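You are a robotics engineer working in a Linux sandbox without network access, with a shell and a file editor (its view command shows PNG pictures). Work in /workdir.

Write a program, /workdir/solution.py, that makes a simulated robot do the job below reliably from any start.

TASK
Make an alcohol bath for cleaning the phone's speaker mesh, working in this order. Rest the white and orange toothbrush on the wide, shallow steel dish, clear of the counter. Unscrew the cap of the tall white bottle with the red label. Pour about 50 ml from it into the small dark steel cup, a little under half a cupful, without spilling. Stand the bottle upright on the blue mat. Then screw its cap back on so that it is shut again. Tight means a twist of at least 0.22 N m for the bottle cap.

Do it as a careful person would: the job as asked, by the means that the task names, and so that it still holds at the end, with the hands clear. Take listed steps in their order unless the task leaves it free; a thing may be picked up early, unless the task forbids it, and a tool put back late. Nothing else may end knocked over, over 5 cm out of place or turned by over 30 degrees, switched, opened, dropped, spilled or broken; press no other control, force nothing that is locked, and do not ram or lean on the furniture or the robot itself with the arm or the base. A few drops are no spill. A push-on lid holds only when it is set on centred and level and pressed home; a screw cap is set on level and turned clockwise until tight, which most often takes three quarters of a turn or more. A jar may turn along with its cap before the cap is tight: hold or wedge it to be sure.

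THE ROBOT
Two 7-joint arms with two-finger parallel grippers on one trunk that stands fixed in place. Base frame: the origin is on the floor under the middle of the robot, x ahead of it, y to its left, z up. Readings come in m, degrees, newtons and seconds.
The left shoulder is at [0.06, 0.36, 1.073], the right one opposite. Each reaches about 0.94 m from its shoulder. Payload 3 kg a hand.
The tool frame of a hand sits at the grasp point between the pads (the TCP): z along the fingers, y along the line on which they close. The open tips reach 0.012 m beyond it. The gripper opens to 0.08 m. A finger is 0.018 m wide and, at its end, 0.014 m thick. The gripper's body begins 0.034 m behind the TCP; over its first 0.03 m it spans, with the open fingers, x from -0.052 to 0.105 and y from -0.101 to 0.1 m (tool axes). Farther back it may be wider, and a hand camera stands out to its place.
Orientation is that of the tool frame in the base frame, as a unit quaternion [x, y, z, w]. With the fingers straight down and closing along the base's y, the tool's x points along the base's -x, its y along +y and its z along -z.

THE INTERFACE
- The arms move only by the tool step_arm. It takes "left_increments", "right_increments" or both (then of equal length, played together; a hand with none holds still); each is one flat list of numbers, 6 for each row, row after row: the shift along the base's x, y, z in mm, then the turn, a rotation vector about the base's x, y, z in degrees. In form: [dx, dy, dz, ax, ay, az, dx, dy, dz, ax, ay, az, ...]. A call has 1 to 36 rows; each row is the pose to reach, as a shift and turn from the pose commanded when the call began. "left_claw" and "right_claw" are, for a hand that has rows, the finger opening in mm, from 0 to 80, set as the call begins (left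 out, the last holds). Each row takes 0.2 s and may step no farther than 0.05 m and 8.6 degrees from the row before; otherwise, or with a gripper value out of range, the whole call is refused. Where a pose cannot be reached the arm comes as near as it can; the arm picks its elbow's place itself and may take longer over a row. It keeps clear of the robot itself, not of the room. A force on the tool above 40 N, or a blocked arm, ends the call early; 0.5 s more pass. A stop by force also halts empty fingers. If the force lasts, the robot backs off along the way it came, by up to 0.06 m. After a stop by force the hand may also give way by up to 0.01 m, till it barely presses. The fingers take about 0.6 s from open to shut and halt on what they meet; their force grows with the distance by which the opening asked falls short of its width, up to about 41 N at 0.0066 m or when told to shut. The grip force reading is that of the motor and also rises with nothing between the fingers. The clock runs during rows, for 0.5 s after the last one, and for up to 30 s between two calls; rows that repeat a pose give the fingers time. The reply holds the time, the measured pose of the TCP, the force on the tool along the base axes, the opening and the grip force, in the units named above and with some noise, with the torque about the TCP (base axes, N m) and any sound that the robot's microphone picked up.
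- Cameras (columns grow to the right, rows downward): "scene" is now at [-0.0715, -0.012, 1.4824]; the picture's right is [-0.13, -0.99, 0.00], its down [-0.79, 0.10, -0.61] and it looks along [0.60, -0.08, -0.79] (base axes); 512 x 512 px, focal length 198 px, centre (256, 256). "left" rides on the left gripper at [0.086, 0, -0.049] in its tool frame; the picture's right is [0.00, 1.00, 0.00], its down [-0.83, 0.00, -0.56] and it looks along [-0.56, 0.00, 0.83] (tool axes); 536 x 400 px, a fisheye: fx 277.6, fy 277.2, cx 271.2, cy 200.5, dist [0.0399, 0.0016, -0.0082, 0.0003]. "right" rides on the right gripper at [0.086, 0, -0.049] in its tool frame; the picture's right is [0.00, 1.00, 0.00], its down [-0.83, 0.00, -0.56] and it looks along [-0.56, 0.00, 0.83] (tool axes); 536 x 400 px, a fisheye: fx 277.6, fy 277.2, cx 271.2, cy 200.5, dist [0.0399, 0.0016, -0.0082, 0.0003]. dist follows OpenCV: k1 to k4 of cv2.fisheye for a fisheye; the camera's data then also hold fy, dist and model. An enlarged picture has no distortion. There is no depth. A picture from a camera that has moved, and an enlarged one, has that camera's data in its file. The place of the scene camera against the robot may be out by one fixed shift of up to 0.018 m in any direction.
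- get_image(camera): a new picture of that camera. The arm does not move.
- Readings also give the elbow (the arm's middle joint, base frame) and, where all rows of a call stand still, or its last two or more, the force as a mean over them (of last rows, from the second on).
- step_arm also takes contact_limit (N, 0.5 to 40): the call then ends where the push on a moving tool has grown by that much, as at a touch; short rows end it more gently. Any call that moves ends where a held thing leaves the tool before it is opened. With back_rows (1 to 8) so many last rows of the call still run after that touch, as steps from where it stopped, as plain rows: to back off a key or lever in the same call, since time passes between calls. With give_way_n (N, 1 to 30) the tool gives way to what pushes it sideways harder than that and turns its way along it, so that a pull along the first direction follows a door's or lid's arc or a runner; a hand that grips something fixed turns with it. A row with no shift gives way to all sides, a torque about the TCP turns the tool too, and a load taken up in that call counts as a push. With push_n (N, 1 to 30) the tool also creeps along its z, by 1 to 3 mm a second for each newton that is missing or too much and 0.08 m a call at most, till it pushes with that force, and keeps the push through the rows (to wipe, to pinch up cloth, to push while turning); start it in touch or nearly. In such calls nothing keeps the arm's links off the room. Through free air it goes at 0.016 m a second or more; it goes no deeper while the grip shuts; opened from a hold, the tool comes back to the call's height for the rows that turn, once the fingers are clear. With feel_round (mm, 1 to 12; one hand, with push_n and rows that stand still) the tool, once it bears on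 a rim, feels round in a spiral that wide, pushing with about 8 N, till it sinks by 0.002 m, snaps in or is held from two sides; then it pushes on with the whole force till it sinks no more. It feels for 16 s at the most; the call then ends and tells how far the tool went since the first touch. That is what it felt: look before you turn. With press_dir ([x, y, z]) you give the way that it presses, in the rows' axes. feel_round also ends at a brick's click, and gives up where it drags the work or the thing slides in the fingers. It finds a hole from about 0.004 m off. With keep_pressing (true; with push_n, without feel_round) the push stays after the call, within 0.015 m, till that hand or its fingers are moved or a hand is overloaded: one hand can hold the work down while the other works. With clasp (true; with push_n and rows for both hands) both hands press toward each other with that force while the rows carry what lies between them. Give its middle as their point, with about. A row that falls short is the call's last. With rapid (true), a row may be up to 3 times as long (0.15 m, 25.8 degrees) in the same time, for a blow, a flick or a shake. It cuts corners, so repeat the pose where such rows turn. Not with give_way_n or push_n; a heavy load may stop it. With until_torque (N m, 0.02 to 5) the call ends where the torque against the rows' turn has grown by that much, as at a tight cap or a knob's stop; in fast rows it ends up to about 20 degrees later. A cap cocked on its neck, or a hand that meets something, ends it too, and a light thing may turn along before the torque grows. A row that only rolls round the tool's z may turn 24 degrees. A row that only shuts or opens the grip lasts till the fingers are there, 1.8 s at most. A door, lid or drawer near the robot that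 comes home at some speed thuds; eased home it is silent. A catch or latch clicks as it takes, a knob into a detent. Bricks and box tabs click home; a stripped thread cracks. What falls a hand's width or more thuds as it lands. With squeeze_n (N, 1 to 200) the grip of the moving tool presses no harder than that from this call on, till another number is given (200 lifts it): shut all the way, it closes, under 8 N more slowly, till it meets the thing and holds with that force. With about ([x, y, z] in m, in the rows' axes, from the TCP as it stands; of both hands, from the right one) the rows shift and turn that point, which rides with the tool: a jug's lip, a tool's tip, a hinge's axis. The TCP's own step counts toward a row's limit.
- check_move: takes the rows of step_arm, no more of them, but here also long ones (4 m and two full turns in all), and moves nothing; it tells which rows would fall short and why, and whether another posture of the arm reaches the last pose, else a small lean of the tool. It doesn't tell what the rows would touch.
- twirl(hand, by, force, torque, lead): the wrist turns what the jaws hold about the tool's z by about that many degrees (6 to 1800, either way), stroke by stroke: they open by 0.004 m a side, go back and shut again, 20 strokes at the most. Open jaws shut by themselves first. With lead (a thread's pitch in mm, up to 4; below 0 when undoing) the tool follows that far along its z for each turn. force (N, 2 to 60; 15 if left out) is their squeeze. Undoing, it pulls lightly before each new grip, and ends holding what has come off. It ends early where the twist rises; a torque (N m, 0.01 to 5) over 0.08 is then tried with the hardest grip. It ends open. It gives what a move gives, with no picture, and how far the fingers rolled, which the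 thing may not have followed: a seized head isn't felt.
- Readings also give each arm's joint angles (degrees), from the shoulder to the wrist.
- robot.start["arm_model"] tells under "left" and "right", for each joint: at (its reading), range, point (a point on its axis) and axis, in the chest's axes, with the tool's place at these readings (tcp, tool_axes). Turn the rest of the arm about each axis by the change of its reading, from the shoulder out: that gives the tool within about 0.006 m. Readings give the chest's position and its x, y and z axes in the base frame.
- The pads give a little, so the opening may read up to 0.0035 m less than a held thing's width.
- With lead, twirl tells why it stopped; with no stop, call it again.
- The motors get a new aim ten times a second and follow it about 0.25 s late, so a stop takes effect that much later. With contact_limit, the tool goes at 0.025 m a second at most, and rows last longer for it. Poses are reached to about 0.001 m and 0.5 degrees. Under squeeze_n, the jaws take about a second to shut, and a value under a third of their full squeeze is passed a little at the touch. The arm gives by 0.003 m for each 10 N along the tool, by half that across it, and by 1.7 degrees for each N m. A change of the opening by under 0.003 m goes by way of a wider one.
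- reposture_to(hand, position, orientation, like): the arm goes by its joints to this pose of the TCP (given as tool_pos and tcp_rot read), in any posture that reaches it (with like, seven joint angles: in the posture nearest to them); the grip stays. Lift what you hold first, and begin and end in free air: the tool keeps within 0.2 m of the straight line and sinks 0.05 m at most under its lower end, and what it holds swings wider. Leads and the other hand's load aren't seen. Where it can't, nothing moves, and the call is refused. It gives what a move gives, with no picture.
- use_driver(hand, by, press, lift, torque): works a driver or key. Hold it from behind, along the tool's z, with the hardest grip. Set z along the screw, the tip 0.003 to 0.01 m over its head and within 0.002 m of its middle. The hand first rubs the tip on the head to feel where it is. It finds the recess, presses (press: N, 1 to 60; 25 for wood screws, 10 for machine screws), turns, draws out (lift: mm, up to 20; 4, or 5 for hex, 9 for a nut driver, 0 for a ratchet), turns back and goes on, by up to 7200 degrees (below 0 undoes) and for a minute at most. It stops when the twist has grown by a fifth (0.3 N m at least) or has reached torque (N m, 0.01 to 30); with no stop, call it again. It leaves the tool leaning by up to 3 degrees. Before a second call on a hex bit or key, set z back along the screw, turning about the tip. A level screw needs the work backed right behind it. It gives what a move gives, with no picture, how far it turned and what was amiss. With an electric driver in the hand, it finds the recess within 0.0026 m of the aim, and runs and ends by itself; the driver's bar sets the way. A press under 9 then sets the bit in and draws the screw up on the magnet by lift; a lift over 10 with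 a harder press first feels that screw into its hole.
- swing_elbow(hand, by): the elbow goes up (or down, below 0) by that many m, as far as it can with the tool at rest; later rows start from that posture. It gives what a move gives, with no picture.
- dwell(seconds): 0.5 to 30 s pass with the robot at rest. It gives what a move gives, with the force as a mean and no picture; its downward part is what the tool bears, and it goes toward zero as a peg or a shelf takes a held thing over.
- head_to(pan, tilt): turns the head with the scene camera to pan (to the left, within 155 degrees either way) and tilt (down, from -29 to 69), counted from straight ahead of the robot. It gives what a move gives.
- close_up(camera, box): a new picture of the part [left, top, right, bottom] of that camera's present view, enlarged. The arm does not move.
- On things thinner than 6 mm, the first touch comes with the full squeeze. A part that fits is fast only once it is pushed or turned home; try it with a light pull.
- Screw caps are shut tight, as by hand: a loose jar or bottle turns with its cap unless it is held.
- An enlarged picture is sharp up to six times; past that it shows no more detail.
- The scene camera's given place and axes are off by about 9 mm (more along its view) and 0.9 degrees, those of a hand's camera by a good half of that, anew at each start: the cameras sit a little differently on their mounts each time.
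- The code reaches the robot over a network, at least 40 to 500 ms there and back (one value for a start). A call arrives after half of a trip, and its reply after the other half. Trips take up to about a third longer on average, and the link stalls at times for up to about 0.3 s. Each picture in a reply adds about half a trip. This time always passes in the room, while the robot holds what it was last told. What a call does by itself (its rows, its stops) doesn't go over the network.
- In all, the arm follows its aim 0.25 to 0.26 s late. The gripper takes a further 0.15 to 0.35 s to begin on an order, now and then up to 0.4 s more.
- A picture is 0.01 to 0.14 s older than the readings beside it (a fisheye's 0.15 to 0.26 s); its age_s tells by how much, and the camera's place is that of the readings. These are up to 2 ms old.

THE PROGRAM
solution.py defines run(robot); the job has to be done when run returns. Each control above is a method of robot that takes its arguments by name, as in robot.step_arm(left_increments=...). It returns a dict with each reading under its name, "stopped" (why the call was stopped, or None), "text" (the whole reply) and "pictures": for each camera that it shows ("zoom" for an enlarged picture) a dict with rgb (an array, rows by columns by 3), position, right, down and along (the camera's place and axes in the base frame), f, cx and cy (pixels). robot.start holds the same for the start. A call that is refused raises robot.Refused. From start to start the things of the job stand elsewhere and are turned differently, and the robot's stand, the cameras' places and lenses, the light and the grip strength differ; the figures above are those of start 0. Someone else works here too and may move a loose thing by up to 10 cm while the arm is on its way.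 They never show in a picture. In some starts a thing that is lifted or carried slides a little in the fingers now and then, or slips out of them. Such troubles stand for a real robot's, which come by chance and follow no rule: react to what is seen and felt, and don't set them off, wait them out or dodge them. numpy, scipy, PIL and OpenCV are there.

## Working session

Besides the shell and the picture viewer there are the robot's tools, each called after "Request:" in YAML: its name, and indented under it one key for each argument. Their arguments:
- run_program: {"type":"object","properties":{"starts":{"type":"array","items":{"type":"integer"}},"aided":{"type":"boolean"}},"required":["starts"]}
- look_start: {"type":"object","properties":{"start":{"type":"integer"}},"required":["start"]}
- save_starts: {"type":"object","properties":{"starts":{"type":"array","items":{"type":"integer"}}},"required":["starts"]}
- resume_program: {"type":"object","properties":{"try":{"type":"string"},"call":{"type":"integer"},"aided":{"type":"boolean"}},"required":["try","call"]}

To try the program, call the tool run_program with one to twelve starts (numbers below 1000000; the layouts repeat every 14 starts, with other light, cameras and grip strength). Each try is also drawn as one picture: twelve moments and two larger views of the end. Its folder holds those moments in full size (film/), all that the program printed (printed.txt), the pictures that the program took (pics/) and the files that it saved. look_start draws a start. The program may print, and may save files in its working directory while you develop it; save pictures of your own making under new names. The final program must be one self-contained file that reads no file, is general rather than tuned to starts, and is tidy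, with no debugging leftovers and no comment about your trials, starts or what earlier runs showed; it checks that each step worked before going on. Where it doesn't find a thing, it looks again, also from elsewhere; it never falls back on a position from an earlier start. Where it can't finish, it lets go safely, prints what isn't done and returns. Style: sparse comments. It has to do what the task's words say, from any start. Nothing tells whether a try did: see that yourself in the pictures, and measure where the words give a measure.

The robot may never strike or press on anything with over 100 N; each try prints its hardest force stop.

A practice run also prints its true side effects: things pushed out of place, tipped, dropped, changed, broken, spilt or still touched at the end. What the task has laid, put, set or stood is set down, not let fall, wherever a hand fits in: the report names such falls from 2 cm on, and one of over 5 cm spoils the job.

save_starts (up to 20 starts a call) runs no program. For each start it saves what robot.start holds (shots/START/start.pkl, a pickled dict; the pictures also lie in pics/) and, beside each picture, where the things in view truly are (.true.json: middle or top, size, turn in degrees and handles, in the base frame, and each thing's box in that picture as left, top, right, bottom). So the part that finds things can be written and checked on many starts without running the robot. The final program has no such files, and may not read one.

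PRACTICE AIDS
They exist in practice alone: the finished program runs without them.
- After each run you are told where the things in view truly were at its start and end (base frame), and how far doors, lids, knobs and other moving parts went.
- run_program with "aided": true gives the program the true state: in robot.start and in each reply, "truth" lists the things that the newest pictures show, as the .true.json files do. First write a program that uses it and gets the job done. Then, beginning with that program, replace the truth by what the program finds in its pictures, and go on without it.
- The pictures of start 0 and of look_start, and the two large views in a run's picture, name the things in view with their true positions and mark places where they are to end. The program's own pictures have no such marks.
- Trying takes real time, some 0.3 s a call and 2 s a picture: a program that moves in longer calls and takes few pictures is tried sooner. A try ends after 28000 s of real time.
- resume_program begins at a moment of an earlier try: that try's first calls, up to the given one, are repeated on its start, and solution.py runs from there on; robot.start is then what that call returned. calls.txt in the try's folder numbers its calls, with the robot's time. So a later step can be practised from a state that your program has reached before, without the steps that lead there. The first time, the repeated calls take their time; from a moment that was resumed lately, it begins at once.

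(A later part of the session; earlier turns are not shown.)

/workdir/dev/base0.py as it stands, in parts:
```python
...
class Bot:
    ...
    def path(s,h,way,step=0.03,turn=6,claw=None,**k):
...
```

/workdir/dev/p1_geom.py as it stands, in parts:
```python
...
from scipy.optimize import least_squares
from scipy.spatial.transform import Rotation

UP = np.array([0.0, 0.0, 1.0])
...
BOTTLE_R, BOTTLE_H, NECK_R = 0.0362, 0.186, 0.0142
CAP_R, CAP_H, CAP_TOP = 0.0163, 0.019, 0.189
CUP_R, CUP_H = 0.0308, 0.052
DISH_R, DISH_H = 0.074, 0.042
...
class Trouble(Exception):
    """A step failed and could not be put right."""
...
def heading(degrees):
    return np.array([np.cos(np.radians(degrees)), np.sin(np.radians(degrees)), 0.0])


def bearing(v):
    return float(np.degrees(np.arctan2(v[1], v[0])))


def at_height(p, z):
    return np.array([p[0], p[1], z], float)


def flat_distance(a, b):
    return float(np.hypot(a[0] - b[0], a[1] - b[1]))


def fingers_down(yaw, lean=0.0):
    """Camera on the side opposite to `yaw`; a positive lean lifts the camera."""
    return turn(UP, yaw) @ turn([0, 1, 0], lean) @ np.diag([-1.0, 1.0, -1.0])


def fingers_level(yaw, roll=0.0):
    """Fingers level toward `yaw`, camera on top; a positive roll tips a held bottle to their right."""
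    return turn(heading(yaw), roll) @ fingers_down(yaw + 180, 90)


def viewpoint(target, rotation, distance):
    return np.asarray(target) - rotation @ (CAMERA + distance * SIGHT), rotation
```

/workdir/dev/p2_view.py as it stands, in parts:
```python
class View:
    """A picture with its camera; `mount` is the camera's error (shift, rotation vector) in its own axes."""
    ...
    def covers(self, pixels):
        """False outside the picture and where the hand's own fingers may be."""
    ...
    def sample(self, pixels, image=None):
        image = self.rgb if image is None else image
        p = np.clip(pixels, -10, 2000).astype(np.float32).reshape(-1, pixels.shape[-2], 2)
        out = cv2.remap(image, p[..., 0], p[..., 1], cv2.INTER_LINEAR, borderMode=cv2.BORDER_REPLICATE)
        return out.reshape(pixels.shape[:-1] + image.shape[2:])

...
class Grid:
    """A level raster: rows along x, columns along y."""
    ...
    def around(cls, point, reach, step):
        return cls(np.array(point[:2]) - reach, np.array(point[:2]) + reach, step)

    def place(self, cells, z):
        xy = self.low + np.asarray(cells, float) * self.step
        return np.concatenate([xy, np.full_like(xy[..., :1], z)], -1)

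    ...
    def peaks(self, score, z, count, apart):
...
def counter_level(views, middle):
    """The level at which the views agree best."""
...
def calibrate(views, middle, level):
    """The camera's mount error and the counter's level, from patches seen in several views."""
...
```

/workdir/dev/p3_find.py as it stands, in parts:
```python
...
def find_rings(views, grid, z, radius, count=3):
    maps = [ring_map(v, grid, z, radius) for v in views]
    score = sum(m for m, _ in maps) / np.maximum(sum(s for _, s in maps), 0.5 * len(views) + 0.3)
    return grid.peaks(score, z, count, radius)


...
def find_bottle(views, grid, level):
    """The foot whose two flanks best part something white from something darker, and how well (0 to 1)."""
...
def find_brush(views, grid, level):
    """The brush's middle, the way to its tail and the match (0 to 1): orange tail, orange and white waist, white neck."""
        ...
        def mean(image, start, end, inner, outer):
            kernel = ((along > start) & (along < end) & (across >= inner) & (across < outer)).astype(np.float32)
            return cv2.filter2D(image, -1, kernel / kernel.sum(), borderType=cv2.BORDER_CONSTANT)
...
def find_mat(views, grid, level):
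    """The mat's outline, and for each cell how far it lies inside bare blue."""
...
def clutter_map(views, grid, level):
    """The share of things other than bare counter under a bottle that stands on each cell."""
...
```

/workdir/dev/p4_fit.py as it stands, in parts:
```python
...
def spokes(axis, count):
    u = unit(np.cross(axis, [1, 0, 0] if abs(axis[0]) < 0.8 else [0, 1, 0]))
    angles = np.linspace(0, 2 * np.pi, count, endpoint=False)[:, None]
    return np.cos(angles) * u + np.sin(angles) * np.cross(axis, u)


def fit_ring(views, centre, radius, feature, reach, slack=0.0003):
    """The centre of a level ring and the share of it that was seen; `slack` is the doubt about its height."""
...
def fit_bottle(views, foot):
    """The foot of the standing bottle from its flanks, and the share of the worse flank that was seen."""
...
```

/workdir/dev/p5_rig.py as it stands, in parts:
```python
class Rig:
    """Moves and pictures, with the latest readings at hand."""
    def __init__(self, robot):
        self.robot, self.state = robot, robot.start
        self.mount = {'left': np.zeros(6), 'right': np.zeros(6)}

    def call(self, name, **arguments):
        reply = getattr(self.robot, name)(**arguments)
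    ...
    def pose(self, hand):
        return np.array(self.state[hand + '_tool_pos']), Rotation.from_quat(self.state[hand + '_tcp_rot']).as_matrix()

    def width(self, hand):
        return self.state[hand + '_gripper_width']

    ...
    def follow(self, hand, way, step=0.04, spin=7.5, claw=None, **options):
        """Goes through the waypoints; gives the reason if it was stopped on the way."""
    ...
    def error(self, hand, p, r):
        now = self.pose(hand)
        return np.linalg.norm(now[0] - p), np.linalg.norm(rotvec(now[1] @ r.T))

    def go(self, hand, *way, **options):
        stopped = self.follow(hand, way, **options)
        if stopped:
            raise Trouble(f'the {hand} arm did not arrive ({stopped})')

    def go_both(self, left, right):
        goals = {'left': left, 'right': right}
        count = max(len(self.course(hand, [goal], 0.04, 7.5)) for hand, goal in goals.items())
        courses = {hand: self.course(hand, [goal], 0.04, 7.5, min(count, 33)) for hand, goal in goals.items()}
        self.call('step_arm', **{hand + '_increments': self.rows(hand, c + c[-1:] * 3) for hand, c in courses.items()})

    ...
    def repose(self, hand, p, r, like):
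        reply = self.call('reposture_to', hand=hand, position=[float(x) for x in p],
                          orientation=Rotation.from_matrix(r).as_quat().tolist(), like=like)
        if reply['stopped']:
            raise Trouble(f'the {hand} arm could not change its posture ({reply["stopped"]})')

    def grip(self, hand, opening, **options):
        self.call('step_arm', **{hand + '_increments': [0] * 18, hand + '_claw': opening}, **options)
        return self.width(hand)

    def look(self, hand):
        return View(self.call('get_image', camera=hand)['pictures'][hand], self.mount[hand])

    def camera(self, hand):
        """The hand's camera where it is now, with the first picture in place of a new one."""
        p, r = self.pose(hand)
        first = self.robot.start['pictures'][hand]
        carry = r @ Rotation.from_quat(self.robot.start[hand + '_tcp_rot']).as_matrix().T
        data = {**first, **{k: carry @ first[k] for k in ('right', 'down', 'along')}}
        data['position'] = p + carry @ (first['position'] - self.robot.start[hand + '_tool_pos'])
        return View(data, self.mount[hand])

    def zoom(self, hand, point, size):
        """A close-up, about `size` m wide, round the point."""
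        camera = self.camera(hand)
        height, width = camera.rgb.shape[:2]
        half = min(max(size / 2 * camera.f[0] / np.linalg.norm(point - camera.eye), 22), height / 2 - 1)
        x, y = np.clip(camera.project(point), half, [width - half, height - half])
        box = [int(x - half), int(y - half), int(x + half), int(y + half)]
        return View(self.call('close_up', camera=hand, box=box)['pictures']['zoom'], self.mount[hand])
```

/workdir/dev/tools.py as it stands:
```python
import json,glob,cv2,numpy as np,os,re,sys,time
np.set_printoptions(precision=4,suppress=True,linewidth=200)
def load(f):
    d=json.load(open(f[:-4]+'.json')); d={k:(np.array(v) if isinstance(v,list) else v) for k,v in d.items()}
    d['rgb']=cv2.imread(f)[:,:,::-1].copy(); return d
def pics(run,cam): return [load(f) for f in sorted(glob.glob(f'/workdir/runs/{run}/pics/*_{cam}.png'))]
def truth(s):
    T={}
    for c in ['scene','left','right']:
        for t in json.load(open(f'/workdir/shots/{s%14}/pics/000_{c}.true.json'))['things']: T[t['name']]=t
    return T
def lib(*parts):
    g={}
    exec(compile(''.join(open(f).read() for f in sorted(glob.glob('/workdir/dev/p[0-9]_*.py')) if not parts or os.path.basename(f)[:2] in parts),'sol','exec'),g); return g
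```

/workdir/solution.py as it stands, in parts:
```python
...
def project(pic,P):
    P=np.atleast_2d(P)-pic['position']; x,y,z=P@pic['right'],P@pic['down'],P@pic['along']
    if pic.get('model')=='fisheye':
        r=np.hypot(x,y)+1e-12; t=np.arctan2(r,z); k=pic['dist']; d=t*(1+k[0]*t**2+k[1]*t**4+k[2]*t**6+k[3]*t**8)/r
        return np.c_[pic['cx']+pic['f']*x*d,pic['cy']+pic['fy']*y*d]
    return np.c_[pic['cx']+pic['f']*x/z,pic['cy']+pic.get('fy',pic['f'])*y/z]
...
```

View /workdir/v/a.png

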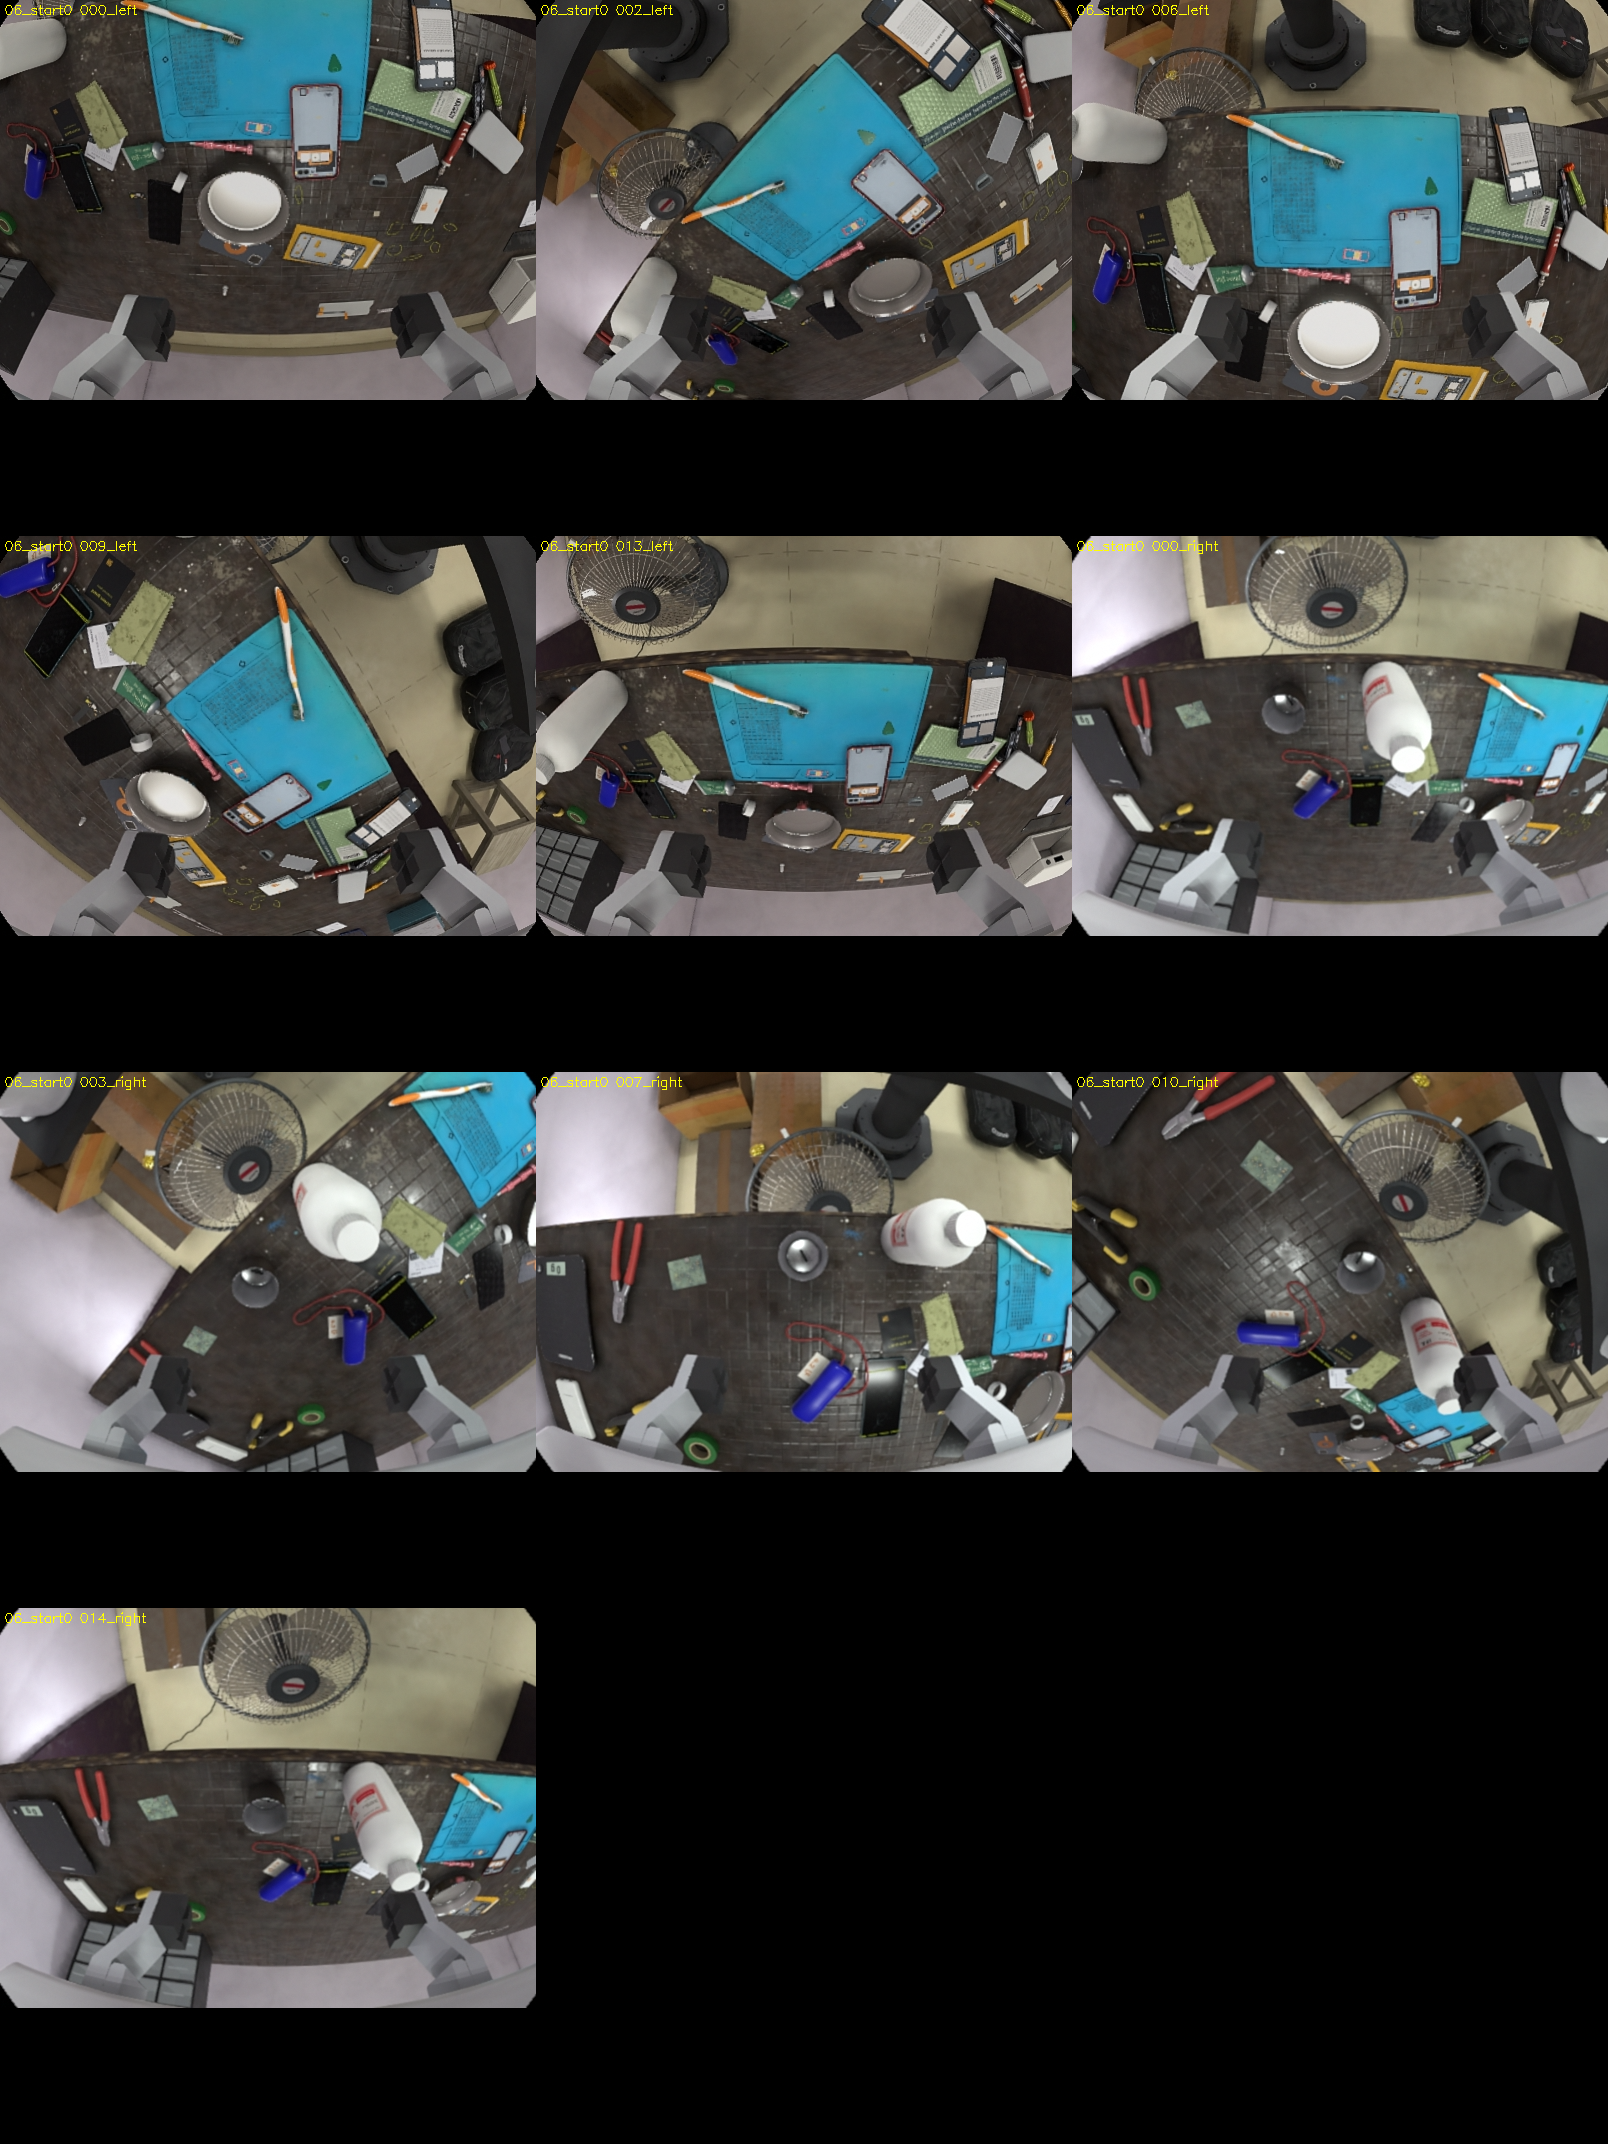

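```bash
cd /workdir && python3 - <<'E'
import pickle,numpy as np,sys
sys.path.insert(0,'dev')
from tools import *
for s in range(14):
    st=pickle.load(open(f'shots/{s}/start.pkl','rb')); T=truth(s)
    f=lambda n: np.round(T[n]['centre'][:2],3) if n in T else None
    print(s,st['left_tool_pos'],st['right_tool_pos'],'mat',f('silicone repair mat'),'bot',f('alcohol bottle'),'cup',f('steel rinse cup'))
print(st['arm_model']['right']['range'])
print(list(T))
E
head -c 1500 runs/005_start0/calls.txt; tail -30 runs/005_start0/printed.txt | cut -c1-250
```

```text
0 [0.6633, 0.1588, 1.16] [0.4704, -0.2505, 1.1414] mat [0.628 0.137] bot [ 0.545 -0.196] cup [ 0.573 -0.346]
1 [0.5526, 0.0886, 1.1575] [0.4857, -0.2698, 1.1667] mat [0.578 0.137] bot [ 0.487 -0.173] cup [ 0.53  -0.338]
2 [0.6111, 0.0483, 1.1411] [0.4647, -0.3882, 1.192] mat [0.578 0.137] bot [ 0.519 -0.372] cup [ 0.679 -0.454]
3 [0.5538, 0.1289, 1.1595] [0.4307, -0.3314, 1.1175] mat [0.628 0.087] bot [ 0.621 -0.279] cup [ 0.684 -0.479]
4 [0.6329, 0.1559, 1.186] [0.4798, -0.2721, 1.1884] mat [0.578 0.137] bot [ 0.535 -0.125] cup [ 0.517 -0.384]
5 [0.5783, 0.1007, 1.1693] [0.4092, -0.3623, 1.1614] mat [0.528 0.137] bot [ 0.467 -0.353] cup [ 0.57  -0.446]
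6 [0.6813, 0.1192, 1.1506] [0.5228, -0.3691, 1.1531] mat [0.578 0.087] bot [ 0.553 -0.226] cup [ 0.56  -0.355]
7 [0.5875, 0.0366, 1.2271] [0.5086, -0.4535, 1.1328] mat [0.578 0.087] bot [ 0.501 -0.328] cup [ 0.594 -0.492]
8 [0.6138, 0.1986, 1.1867] [0.5078, -0.3047, 1.1375] mat [0.578 0.137] bot [ 0.516 -0.173] cup [ 0.494 -0.304]
9 [0.5556, 0.1528, 1.178] [0.5683, -0.3606, 1.2019] mat [0.628 0.137] bot [ 0.571 -0.182] cup [ 0.588 -0.412]
10 [0.3336, 0.0395, 1.1605] [0.5446, -0.2952, 1.1586] mat [0.628 0.137] bot [ 0.597 -0.227] cup [ 0.538 -0.451]
11 [0.529, 0.0288, 1.1855] [0.4728, -0.3182, 1.1363] mat [0.578 0.087] bot [ 0.549 -0.292] cup [ 0.655 -0.516]
12 [0.6264, 0.1891, 1.1903] [0.5237, -0.3064, 1.1974] mat [0.578 0.137] bot [ 0.517 -0.193] cup [ 0.59  -0.432]
13 [0.4821, 0.0536, 1.2217] [0.4441, -0.2684, 1.1464] mat [0.528 0.137] bot [ 0.495 -0.188] cup [ 0.521 -0.449]
[[-164.0, 164.0], [-99.0, 99.0], [-164.0, 164.0], [6.0, 174.0], [-164.0, 164.0], [-33.0, 179.0], [-209.0, 119.0]]
['toothbrush', 'steel parts dish', 'alcohol bottle', 'steel rinse cup', 'silicone repair mat', 'bottle cap', 'black wrapper', 'red lead', 'microfibre cloth', 'camera module', 'battery pack', 'short lead', 'old battery', 'teal phone', 'main board', 'sim tray']
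1 1.9 s step_arm
2 6.7 s reposture_to
3 8.5 s step_arm
4 12.2 s step_arm
5 14.0 s step_arm
6 17.8 s step_arm
7 18.1 s get_image
8 20.0 s step_arm
9 21.9 s step_arm
10 62.7 s twirl
11 64.9 s step_arm
12 71.9 s step_arm
13 73.3 s step_arm
14 94.2 s dwell
15 94.5 s get_image
16 97.1 s step_arm
17 102.1 s step_arm
18 102.4 s get_image
19 102.8 s close_up
20 103.3 s get_image
21 105.7 s step_arm
22 106.0 s close_up
23 116.9 s dwell
24 117.2 s close_up
25 118.8 s step_arm
26 119.1 s close_up
27 130.1 s dwell
28 130.4 s close_up
29 132.2 s step_arm
30 132.5 s close_up
31 143.4 s dwell
32 143.8 s close_up
33 145.6 s step_arm
34 145.9 s close_up
35 156.9 s dwell
36 157.2 s close_up
37 158.8 s step_arm
38 159.1 s close_up
39 170.0 s dwell
40 170.3 s close_up
41 172.1 s step_arm
42 172.4 s close_up
43 183.5 s dwell
44 183.8 s close_up
45 185.6 s step_arm
46 185.9 s close_up
47 196.9 s dwell
48 197.2 s close_up
49 199.0 s step_arm
50 199.3 s close_up
51 210.2 s dwell
52 210.6 s close_up
53 212.4 s step_arm
54 212.7 s close_up
55 223.7 s dwell
56 224.0 s close_up
16  right 97.1 [0.4886, -0.3391, 0.9897] [-0.479, 0.522, 0.477, 0.52] q [-31.9, 13.1, 5.9, 137.6, 70.6, 98.9, -152.0] F [0.0, -0.9, -2.6] None M [-0.02, -0.01, 0.05] w 0.0718 40.6
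17  right 102.1 [0.4953, -0.3422, 0.9284] [-0.15, 0.69, 0.674, 0.216] q [-29.3, 23.1, 3.5, 134.0, 70.5, 96.7, -98.0] F [0.0, 0.2, -1.7] None M [0.01, -0.15, -0.01] w 0.0713 39.0
{'name': 'alcohol bottle', 'centre': [0.472, -0.338, 0.915], 'size': [0.073, 0.072, 0.186], 'yaw': 15.0, 'tilt': 60, 'foot_top_z': [0.831, 0.998]}
21 66 right 105.7 [0.4958, -0.3412, 0.9245] [-0.118, 0.698, 0.685, 0.174] q [-28.8, 23.9, 3.3, 133.3, 69.9, 96.8, -92.1] F [0.2, -0.1, -2.8] None M [0.01, -0.15, -0.02] w 0.0713 38.7
23 66 right 116.9 [0.4958, -0.3413, 0.9245] [-0.118, 0.698, 0.685, 0.174] q [-28.8, 23.9, 3.3, 133.4, 69.9, 96.7, -92.1] F [0.1, 1.0, -2.1] [0.01, 0.07, -2.44] M [0.01, -0.13, 0.0] w 0.0713 38.5
{'name': 'alcohol bottle', 'centre': [0.471, -0.337, 0.913], 'size': [0.073, 0.072, 0.186], 'yaw': 19.0, 'tilt': 66, 'foot_top_z': [0.837, 0.99]} {'name': 'steel rinse cup', 'centre': [0.573, -0.346, 0.826], 'size': [0.064, 0.062, 0.052], 'yaw': -151
25 69 right 118.8 [0.4942, -0.3408, 0.9228] [-0.098, 0.7, 0.689, 0.161] q [-28.8, 23.9, 3.2, 133.8, 70.3, 96.6, -89.7] F [0.4, 0.3, -2.6] None M [-0.03, -0.16, -0.02] w 0.0713 38.2
27 69 right 130.1 [0.4942, -0.341, 0.9234] [-0.098, 0.7, 0.689, 0.161] q [-28.8, 23.8, 3.2, 133.9, 70.3, 96.6, -89.7] F [0.2, -0.8, -2.4] [0.04, 0.11, -2.39] M [-0.04, -0.13, 0.02] w 0.0713 38.5
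{'name': 'alcohol bottle', 'centre': [0.469, -0.337, 0.914], 'size': [0.073, 0.072, 0.186], 'yaw': 22.0, 'tilt': 69, 'foot_top_z': [0.84, 0.987]} {'name': 'steel rinse cup', 'centre': [0.573, -0.346, 0.826], 'size': [0.064, 0.062, 0.052], 'yaw': -151
29 72 right 132.2 [0.4932, -0.3411, 0.9219] [-0.082, 0.702, 0.694, 0.14] q [-28.6, 24.2, 3.0, 133.5, 69.9, 96.9, -86.8] F [0.8, -0.5, -2.3] None M [0.02, -0.16, 0.05] w 0.0713 38.5
31 72 right 143.4 [0.493, -0.3411, 0.9217] [-0.082, 0.702, 0.694, 0.14] q [-28.7, 24.3, 3.0, 133.5, 69.9, 96.9, -86.8] F [-0.4, -0.3, -2.8] [0.04, 0.03, -2.42] M [-0.02, -0.1, 0.0] w 0.0713 38.1
{'name': 'alcohol bottle', 'centre': [0.468, -0.337, 0.913], 'size': [0.073, 0.072, 0.186], 'yaw': 26.0, 'tilt': 72, 'foot_top_z': [0.843, 0.982]} {'name': 'steel rinse cup', 'centre': [0.573, -0.346, 0.826], 'size': [0.064, 0.062, 0.052], 'yaw': -15
33 75 right 145.6 [0.4943, -0.3409, 0.9197] [-0.061, 0.706, 0.695, 0.122] q [-28.4, 24.3, 2.9, 133.6, 70.2, 96.5, -83.7] F [0.2, -0.4, -2.3] None M [0.01, -0.13, 0.01] w 0.0713 38.8
35 75 right 156.9 [0.4944, -0.341, 0.9197] [-0.061, 0.706, 0.695, 0.122] q [-28.4, 24.3, 2.9, 133.6, 70.2, 96.4, -83.7] F [0.0, 0.1, -1.7] [0.04, 0.0, -2.45] M [-0.04, -0.19, 0.03] w 0.0713 38.1
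{'name': 'alcohol bottle', 'centre': [0.468, -0.337, 0.913], 'size': [0.073, 0.072, 0.186], 'yaw': 30.0, 'tilt': 75, 'foot_top_z': [0.848, 0.978]} {'name': 'steel rinse cup', 'centre': [0.573, -0.346, 0.826], 'size': [0.064, 0.062, 0.052], 'yaw': -15
37 78 right 158.8 [0.4945, -0.3408, 0.9181] [-0.042, 0.706, 0.699, 0.105] q [-28.3, 24.6, 2.8, 133.5, 70.3, 96.5, -80.9] F [-0.6, 0.2, -2.2] None M [-0.04, -0.1, -0.01] w 0.0713 38.9
39 78 right 170.0 [0.4945, -0.3408, 0.9182] [-0.043, 0.706, 0.699, 0.105] q [-28.3, 24.6, 2.8, 133.5, 70.3, 96.5, -81.0] F [-0.2, 0.2, -1.6] [0.08, 0.02, -2.42] M [0.01, -0.15, -0.02] w 0.0713 39.0
{'name': 'alcohol bottle', 'centre': [0.468, -0.336, 0.913], 'size': [0.073, 0.072, 0.186], 'yaw': 36.0, 'tilt': 78, 'foot_top_z': [0.852, 0.974]} {'name': 'steel rinse cup', 'centre': [0.573, -0.346, 0.826], 'size': [0.064, 0.062, 0.052], 'yaw': -15
41 81 right 172.1 [0.4929, -0.341, 0.9193] [-0.024, 0.707, 0.702, 0.087] q [-28.2, 24.3, 2.6, 133.8, 70.3, 96.7, -78.1] F [-0.5, 0.0, -2.5] None M [-0.01, -0.12, 0.04] w 0.0713 38.2
43 81 right 183.5 [0.493, -0.3409, 0.9193] [-0.024, 0.707, 0.702, 0.087] q [-28.2, 24.4, 2.6, 133.8, 70.3, 96.7, -78.1] F [-0.4, 0.3, -2.0] [-0.07, -0.03, -2.34] M [-0.05, -0.1, -0.01] w 0.0713 38.7
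{'name': 'alcohol bottle', 'centre': [0.466, -0.336, 0.915], 'size': [0.073, 0.072, 0.186], 'yaw': 44.0, 'tilt': 81, 'foot_top_z': [0.858, 0.972]} {'name': 'steel rinse cup', 'centre': [0.573, -0.346, 0.826], 'size': [0.064, 0.062, 0.052], 'yaw': -15
45 84 right 185.6 [0.494, -0.3412, 0.9211] [-0.006, 0.706, 0.704, 0.069] q [-28.1, 24.2, 2.5, 133.6, 70.3, 96.9, -74.9] F [-0.3, -0.1, -2.3] None M [-0.01, -0.1, 0.03] w 0.0713 38.2
47 84 right 196.9 [0.494, -0.3412, 0.9211] [-0.006, 0.706, 0.704, 0.069] q [-28.1, 24.2, 2.5, 133.6, 70.3, 96.9, -74.9] F [0.2, -1.0, -2.8] [-0.03, -0.04, -2.44] M [-0.03, -0.13, 0.0] w 0.0713 38.6
{'name': 'alcohol bottle', 'centre': [0.467, -0.337, 0.918], 'size': [0.073, 0.072, 0.186], 'yaw': 55.0, 'tilt': 84, 'foot_top_z': [0.866, 0.97]} {'name': 'steel rinse cup', 'centre': [0.573, -0.346, 0.826], 'size': [0.064, 0.062, 0.052], 'yaw': -151
49 87 right 199.0 [0.4943, -0.3416, 0.9266] [0.01, 0.706, 0.707, 0.047] q [-28.0, 23.6, 2.4, 133.6, 70.0, 97.4, -71.3] F [-0.4, 0.4, -2.6] None M [-0.04, -0.07, -0.02] w 0.0713 38.0
51 87 right 210.2 [0.4943, -0.3417, 0.9265] [0.01, 0.706, 0.707, 0.047] q [-28.0, 23.6, 2.4, 133.6, 70.0, 97.4, -71.3] F [0.5, 1.0, -2.4] [0.05, 0.01, -2.38] M [-0.03, -0.11, 0.01] w 0.0713 38.4
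{'name': 'alcohol bottle', 'centre': [0.467, -0.337, 0.925], 'size': [0.073, 0.072, 0.186], 'yaw': 69.0, 'tilt': 87, 'foot_top_z': [0.877, 0.973]} {'name': 'steel rinse cup', 'centre': [0.573, -0.346, 0.826], 'size': [0.064, 0.062, 0.052], 'yaw': -15
53 90 right 212.4 [0.496, -0.3402, 0.9283] [0.031, 0.708, 0.705, 0.031] q [-27.7, 23.0, 2.3, 133.9, 70.6, 96.9, -68.0] F [0.1, -0.4, -2.5] None M [-0.01, -0.09, 0.02] w 0.0713 38.6
55 90 right 223.7 [0.4959, -0.3402, 0.9283] [0.031, 0.708, 0.705, 0.031] q [-27.7, 23.0, 2.3, 133.9, 70.6, 96.9, -68.0] F [-0.5, -0.3, -2.0] [-0.04, -0.05, -2.01] M [-0.04, -0.05, -0.03] w 0.0712 38.6
{'name': 'alcohol bottle', 'centre': [0.469, -0.336, 0.928], 'size': [0.073, 0.072, 0.186], 'yaw': 84.0, 'tilt': 90, 'foot_top_z': [0.886, 0.971]} {'name': 'steel rinse cup', 'centre': [0.573, -0.346, 0.826], 'size': [0.064, 0.062, 0.052], 'yaw': -15
```

```bash
cd /workdir && python3 - <<'E'
import re
s=open('dev/p5_rig.py').read()
s=s.replace("""        self.mount = {'left': np.zeros(6), 'right': np.zeros(6)}
""","""        self.mount = {'left': np.zeros(6), 'right': np.zeros(6)}
        self.lens = {}
""")
a=s.index("    def look(self, hand):"); b=s.index("    def zoom(self")
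s=s[:a]+'''    def look(self, hand):
        picture = self.call('get_image', camera=hand)['pictures'][hand]
        self.lens[hand] = picture, self.pose(hand)
        return View(picture, self.mount[hand])

    def camera(self, hand):
        """The hand's camera where it is now, with its last picture in place of a new one."""
        (picture, (p0, r0)), (p, r) = self.lens[hand], self.pose(hand)
        moved = {k: r @ r0.T @ picture[k] for k in ('right', 'down', 'along')}
        return View({**picture, **moved, 'position': p + r @ r0.T @ (picture['position'] - p0)}, self.mount[hand])

'''+s[b:]
open('dev/p5_rig.py','w').write(s)
E
cat > dev/p6_job.py <<'E'
SHOULDERS = {'left': np.array([0.06, 0.36, 1.073]), 'right': np.array([0.06, -0.36, 1.073])}
AREAS = {'left': np.array([0.64, 0.12, 0.8]), 'right': np.array([0.60, -0.33, 0.8])}
BENCH = np.array([0.3, -0.75]), np.array([1.05, 0.45])
SURVEY = [(0.05, -0.03, -45, 8, 0.40), (-0.04, 0.04, 0, -5, 0.48), (0.04, 0.04, 55, 8, 0.40),
          (-0.03, -0.03, 15, 34, 0.36), (0.02, 0, 0, 30, 0.44)]     # shift, yaw, lean, distance
SIDE_POSTURE = [-25, 20, 10, 140, 100, 80, 15]
LOW_GRIP, HIGH_GRIP, GRIP_DEPTH = 0.075, 0.118, 0.003
CAP_REACH = 0.73
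BRUSH_LEAN, BRUSH_SLOPE = 15, 17


class Bench(Rig):
    """Finds the things and keeps their last known places."""

    def __init__(self, robot):
        super().__init__(robot)
        self.level, self.place, self.tail = 0.8, {}, None
        self.views, self.outline, self.blue = [], None, None

    def survey(self):
        views = {hand: [View(self.robot.start['pictures'][hand])] for hand in AREAS}
        levels = {}
        for shift in (0, -0.06, 0.06):
            for dx, dy, yaw, lean, distance in SURVEY:
                self.go_both(*(viewpoint(area + [dx, dy + shift, 0], fingers_down(yaw, lean), distance)
                               for area in AREAS.values()))
                for hand in AREAS:
                    views[hand].insert(0, self.look(hand))
            for hand, area in AREAS.items():
                result = calibrate(views[hand], area, counter_level(views[hand], area))
                if result:
                    self.mount[hand], levels[hand] = result
            if len(levels) == 2:
                break
        else:
            raise Trouble('the cameras could not be calibrated')
        self.level = levels['left']
        self.views = views['left'] + views['right']
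        for name in ('mat', 'brush', 'dish', 'bottle', 'cup'):
            self.spot(name, self.views, *BENCH)

    def spot(self, name, views, low, high):
        """Notes the thing's place if the views show it within these bounds."""
        found = getattr(self, 'spot_' + name)(views, low, high)
        if found is not None:
            self.place[name] = at_height(found, self.level)
        return found is not None

    def spot_mat(self, views, low, high):
        grid = Grid(low, high, 0.003)
        found = find_mat(views, grid, self.level)
        if found is None:
            return None
        self.outline, self.blue = found[0], (grid, found[1])
        return (self.outline.min(0) + self.outline.max(0)) / 2

    def spot_brush(self, views, low, high):
        middle, tail, score = find_brush(views, Grid(low - 0.08, high + 0.08, 0.0025), self.level)
        if score < 0.5:
            return None
        self.tail = tail
        return middle

    def spot_dish(self, views, low, high):
        centre, score = find_rings(views, Grid(low - 0.06, high + 0.06, 0.002), self.level + DISH_H, DISH_R)[0]
        return centre if score > 0.3 else None

    def spot_bottle(self, views, low, high):
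        foot, score = find_bottle(views, Grid(low, high, 0.005), self.level)
        if score < 0.4:
            return None
        foot, share = fit_bottle(views, foot)
        return foot if share > 0.2 else None

    def spot_cup(self, views, low, high):
        for centre, score in find_rings(views, Grid(low - 0.03, high + 0.03, 0.0015), self.level + CUP_H, CUP_R, 4):
            if score > 0.4 and is_dark_cup(views, centre):
                return centre
        return None

    def glance(self, hand, name, reach=0.14):
        """Looks for the thing round its last place without moving."""
        near = self.place[name][:2]
        return self.spot(name, [self.look(hand)], near - reach, near + reach)

    def seek(self, hand, name):
        """Looks for the thing from several sides above its last place, then over the whole bench."""
        spots = [self.place[name]] if name in self.place else []
        spots += [AREAS[hand] + [0, dy, 0] for dy in (0, -0.15, 0.15)]
        self.go(hand, (at_height(self.pose(hand)[0], max(self.pose(hand)[0][2], self.level + 0.27)), None))
        for target in spots:
            views = []
            for yaw, lean in ((0, 28), (50, 10), (-40, 10)):
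                self.follow(hand, [viewpoint(target, fingers_down(yaw, lean), 0.40)])
                views.append(self.look(hand))
                if self.spot(name, views, target[:2] - 0.25, target[:2] + 0.25):
                    return
        raise Trouble(f'the {name} was not found')

    def refind(self, hand, name):
        if name not in self.place or not self.glance(hand, name):
            self.seek(hand, name)


class Job(Bench):
    def __init__(self, robot):
        super().__init__(robot)
        self.yaw, self.grip_height = None, None

    # The brush

    def lay_brush(self):
        for _ in range(5):
            self.refind('left', 'dish')
            self.refind('left', 'brush')
            if self.pick_brush() and self.put_brush() and self.brush_on_dish():
                return
            self.grip('left', 45)
            self.seek('left', 'brush')
        raise Trouble('the toothbrush would not stay on the dish')

    def brush_grip(self, rise):
        yaw = (bearing(self.tail) + 180 + 60) % 360 - 60
        yaw = yaw - 180 if yaw > 200 else yaw
        return self.place['brush'] + (0.0175 + rise) * UP, fingers_down(yaw, BRUSH_LEAN)

    def pick_brush(self):
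        for _ in range(4):
            for rise in (0.12, 0.05):
                before = self.place['brush']
                self.go('left', self.brush_grip(rise), claw=36)
                if not self.glance('left', 'brush'):
                    return False
                if flat_distance(before, self.place['brush']) > 0.015:
                    break
            else:
                self.go('left', self.brush_grip(0.015), step=0.02)
                self.follow('left', [self.brush_grip(0)], step=0.002, contact_limit=4)
                return 0.003 < self.grip('left', 0) < 0.024
        return False

    def dish_grip(self, rise, slope=BRUSH_SLOPE):
        """One end of the brush on the dish's floor, the other over its far rim."""
        outward = bearing(self.place['dish'] - SHOULDERS['left'])
        point = self.place['dish'] + 0.034 * heading(outward) + (0.046 + rise) * UP
        return point, fingers_down(outward + 180, BRUSH_LEAN + slope)

    def put_brush(self):
        def held():
            return self.width('left') > 0.003
        start, r = self.pose('left')
        self.follow('left', [(start + 0.03 * UP, r)], step=0.01)
        for _ in range(4):
            before, (p, r) = self.place['dish'], self.dish_grip(0.04)
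            here = self.pose('left')[0]
            clear = at_height(here, p[2]) + 0.1 * (p - here)
            if not held() or self.follow('left', [(clear, None), (p, r)], step=0.025, spin=6) and not held():
                return False
            self.refind('left', 'dish')
            if flat_distance(before, self.place['dish']) < 0.012:
                break
        else:
            raise Trouble('the dish did not stay in one place')
        self.follow('left', [self.dish_grip(0.018)], step=0.01)
        self.follow('left', [self.dish_grip(-0.004)], step=0.0015, contact_limit=2.5)
        self.grip('left', 36)
        self.go('left', (self.pose('left')[0] + 0.07 * UP, None), step=0.02)
        return True

    def brush_on_dish(self):
        self.go('left', viewpoint(self.place['dish'], fingers_down(160, 34), 0.3))
        view = self.look('left')
        near = self.place['dish'][:2]
        self.spot('dish', [view], near - 0.14, near + 0.14)
        middle, _, score = find_brush([view], Grid.around(self.place['dish'], 0.2, 0.0025), self.level + 0.03)
        return score > 0.3 and flat_distance(middle, self.place['dish']) < 0.055

    # The bottle

    def side_grip(self, foot, height, back=0.0, yaw=None):
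        yaw = self.yaw if yaw is None else yaw
        return foot + height * UP - (GRIP_DEPTH + back) * heading(yaw), fingers_level(yaw)

    def cup_in_way(self, foot, yaw):
        offset = self.place['cup'] - foot
        return offset @ heading(yaw) < 0.04 and abs(offset @ heading(yaw + 90)) < 0.15

    def easy_yaw(self, foot):
        """A way for the fingers that leaves the right wrist neither too near the shoulder nor too far."""
        return next((yaw for yaw in range(45, 90, 5)
                     if flat_distance(foot - 0.33 * heading(yaw), SHOULDERS['right']) > 0.27), 90)

    def take_bottle(self):
        self.refind('right', 'cup')
        self.refind('right', 'bottle')
        for attempt in range(6):
            foot = self.place['bottle']
            self.yaw = self.easy_yaw(foot)
            self.grip_height = HIGH_GRIP if self.cup_in_way(foot, self.yaw) else LOW_GRIP
            above = self.side_grip(foot, 0.27, 0.12)[0]
            self.repose('right', above, fingers_down(self.yaw + 180, 70), SIDE_POSTURE)
            for back in (0.12, 0.065, 0):
                if not self.glance('right', 'bottle'):
                    self.back_out(0)
                    self.seek('right', 'bottle')
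                    break
                if flat_distance(foot, self.place['bottle']) > 0.015:
                    self.back_out(0)
                    break
                goal = self.side_grip(self.place['bottle'], self.grip_height, back)
                if back:
                    self.go('right', goal, step=0.025, claw=80)
                else:
                    self.go('right', self.side_grip(self.place['bottle'], self.grip_height, 0.055), step=0.01)
                    self.follow('right', [goal], step=0.006, contact_limit=3)
            else:
                if self.close_on_bottle():
                    return
                self.back_out(0.07)
        raise Trouble('the bottle could not be gripped')

    def close_on_bottle(self):
        self.grip('right', 0)
        return self.holds_bottle()

    def holds_bottle(self):
        return 0.066 < self.width('right') < 0.076

    def back_out(self, distance):
        self.grip('right', 80)
        p, r = self.pose('right')
        p = p - distance * r[:, 2]
        self.go('right', (p, r), (at_height(p, self.level + 0.27), r), step=0.025)

    def held_foot(self):
        p, r = self.pose('right')
        return p + r @ [-self.grip_height, 0, GRIP_DEPTH]

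    def work_spot(self):
        """A bare place on the counter where the left hand reaches the cap and the right one fits low."""
        grid = Grid(*BENCH, 0.005)
        points = grid.points(self.level)
        rims = [self.place[name] + radius * spokes(UP, 12)
                for name, radius in (('bottle', BOTTLE_R + 0.006), ('cup', CUP_R), ('dish', DISH_R))]
        cost = 4 * clutter_map(self.views, grid, self.level) + np.linalg.norm(points - self.place['bottle'], axis=-1)
        cost += 50 * np.maximum(BOTTLE_R - depth_in(grid, np.vstack([self.outline] + rims)), 0)
        cost += 50 * np.maximum(BOTTLE_R + 0.008 + depth_in(grid, self.outline), 0)
        cost += 20 * np.maximum(np.linalg.norm((points - SHOULDERS['left'])[..., :2], axis=-1) - CAP_REACH, 0)
        for spot, _ in grid.peaks(-cost, self.level, 40, 0.008):
            for yaw in range(50, 20, -5):
                if not self.cup_in_way(spot, yaw) and flat_distance(spot, self.place['cup']) > 0.1:
                    return spot, yaw
        raise Trouble('there is no free place to open the bottle')

    def carry(self, spot, yaw, lift):
        """Takes the upright bottle low over the counter and stands it on the spot."""
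        p, r = self.pose('right')
        goal = self.side_grip(spot + lift * UP, self.grip_height, yaw=yaw)
        way = [(at_height(p, max(p[2], goal[0][2])), r), goal]
        self.yaw = yaw
        self.go('right', *way, step=0.015, spin=3)
        if not self.follow('right', [self.side_grip(spot - 0.008 * UP, self.grip_height)], step=0.001, contact_limit=3):
            raise Trouble('the bottle found nothing to stand on')
        self.place['bottle'] = at_height(self.held_foot(), spot[2])

    def regrip(self):
        """Lets the bottle settle on its foot and grips it low."""
        self.grip('right', 80)
        self.grip_height = LOW_GRIP
        self.go('right', self.side_grip(self.place['bottle'], LOW_GRIP), step=0.01)
        if not self.close_on_bottle():
            raise Trouble('the bottle was lost')

    def find_top(self, height, radius, feature):
        """The middle of the cap or the mouth; looks from two opposite sides cancel the camera's error."""
        centre, views = self.place['bottle'] + height * UP, []
        for yaw in (160, -20) if self.pose('left')[1][0, 0] > 0 else (-20, 160):
            self.go('left', (centre + 0.055 * UP, fingers_down(70)), (centre + 0.055 * UP, fingers_down(yaw)))
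            views.append(self.zoom('left', centre, 0.06))
        found, share = fit_ring(views, centre, radius, feature, 0.004, 0.003)
        return found if share > 0.3 else None

    def open_bottle(self):
        self.take_bottle()
        spot, yaw = self.work_spot()
        self.carry(spot, yaw, 0.02)
        self.regrip()
        self.go('left', (self.place['bottle'] + 0.28 * UP, fingers_down(70)), claw=50)
        top = self.find_top(CAP_TOP, CAP_R, 'fall')
        self.go('left', (top + 0.02 * UP, fingers_down(70)))
        self.follow('left', [(top - 0.006 * UP, fingers_down(70))], step=0.003, contact_limit=4)
        self.call('twirl', hand='left', by=-900, force=40, lead=-3)
        self.go('left', (self.pose('left')[0] + 0.05 * UP, None), step=0.005)
        self.find_top(BOTTLE_H, 0.013, 'rise')


E
cat >> dev/p3_find.py <<'E'
def is_dark_cup(views, rim):
    """True if the wall under this rim is dark."""
    wall = rim + CUP_R * spokes(UP, 24) - 0.012 * UP
    return np.median([v.sample(v.project(wall)).mean(1) for v in views if v.covers(v.project(rim))] or [255]) < 130


def depth_in(grid, points):
    """How far each cell lies inside the points' convex hull; below zero outside."""
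    faces = ConvexHull(points[:, :2]).equations
    return -(grid.points(0)[..., :2] @ faces[:, :2].T + faces[:, 2]).max(-1)


E
sed -i 's/^from scipy.spatial.transform import Rotation/from scipy.spatial import ConvexHull\nfrom scipy.spatial.transform import Rotation/' dev/p1_geom.py
cat > dev/log.py <<'E'
import functools, traceback, time
np.set_printoptions(precision=4, suppress=True, linewidth=220)
LOG = {'n': 0, 'truth': {}}
NAMES = {'brush': 'toothbrush', 'dish': 'steel parts dish', 'bottle': 'alcohol bottle', 'cup': 'steel rinse cup', 'mat': 'silicone repair mat', 'cap': 'bottle cap'}
def short(x):
    if isinstance(x, np.ndarray): return str(x.round(4)) if x.size < 8 else 'arr'
    if isinstance(x, (tuple, list)): return '(' + ','.join(short(v) for v in x[:6]) + ')'
    if isinstance(x, (float, np.floating)): return f'{x:.4f}'
    return str(x)[:60]
def true(name):
    t = LOG['truth'].get(NAMES[name]); return None if t is None else (t.get('centre'), t.get('tilt'), t.get('yaw'))
def logged(name):
    f = globals()[name]
    def g(*a, **k):
        r = f(*a, **k); print(f'   [{LOG["n"]}] {name}', short(r)); return r
    globals()[name] = g
for n in ['calibrate', 'find_brush', 'find_rings', 'find_bottle', 'fit_bottle', 'fit_ring'] + globals().get('MORE_LOGS', []):
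    if n in globals(): logged(n)
_call = Rig.call
def call(self, name, **a):
    r = _call(self, name, **a); LOG['n'] += 1
    for t in r.get('truth') or []: LOG['truth'][t['name']] = t
    if 'left_tool_pos' in r:
        hands = [h for h in ('left', 'right') if a.get('hand') == h or h + '_increments' in a]
        for h in hands:
            print(f'{LOG["n"]} {r["clock"]:.0f}s {name} {h[0]}', r[h + '_tool_pos'], 'q', [round(x) for x in r[h + '_joint angles']], 'F', r[h + '_force'], 'w', r[h + '_gripper_width'], r['stopped'] or '')
        if name == 'twirl' or 'feel_round' in a: print('   TEXT', r['text'][:700].replace('\n', ' | '))
        if name == 'dwell': print(f'{LOG["n"]} dwell', a['seconds'], r['right_mean force'], r['left_mean force'])
        snd = [l for l in r['text'].split('\n') if re.search('sound|thud|click|crack|hear', l, re.I)]
        if snd: print('   SOUND', snd)
    return r
import re
Rig.call = call
_spot = Bench.spot
def spot(self, name, *a):
    r = _spot(self, name, *a); t = true(name)
    print(f'  SPOT {name}', r, short(self.place.get(name)), 'true', t, 'ERR', None if not (t and r) else ((self.place[name][:2] - t[0][:2]) * 1000).round(1)); return r
Bench.spot = spot
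def method_logged(name):
    f = getattr(Job, name)
    def g(self, *a, **k):
        print(f'>> {name}', short(a)); r = f(self, *a, **k); print(f'<< {name}', short(r)); return r
    setattr(Job, name, g)
for n in [k for k, v in vars(Job).items() if callable(v) and not k.startswith('_') and k not in
          ('side_grip', 'cup_in_way', 'easy_yaw', 'brush_grip', 'dish_grip', 'held_foot', 'holds_bottle', 'holds_cap', 'pour_grip')] + ['seek']:
    method_logged(n)
E
cat > dev/run1.py <<'E'
def run(robot):
    for t in robot.start.get('truth') or []: LOG['truth'][t['name']] = t
    job = Job(robot)
    try:
        job.survey(); job.lay_brush(); job.open_bottle(); job.look('left'); print(true('cap'), true('bottle'))
    except Exception:
        traceback.print_exc(file=__import__('sys').stdout)
    print('\n' * 12)
E
cat > mk.sh <<'E'
#!/bin/bash
cd /workdir; cat dev/p[0-9]_*.py "$@" > solution.py; python3 -c "import ast;ast.parse(open('solution.py').read())"; wc -l solution.py
E
chmod +x mk.sh; ./mk.sh dev/log.py dev/run1.py
```

```text
932 solution.py
```

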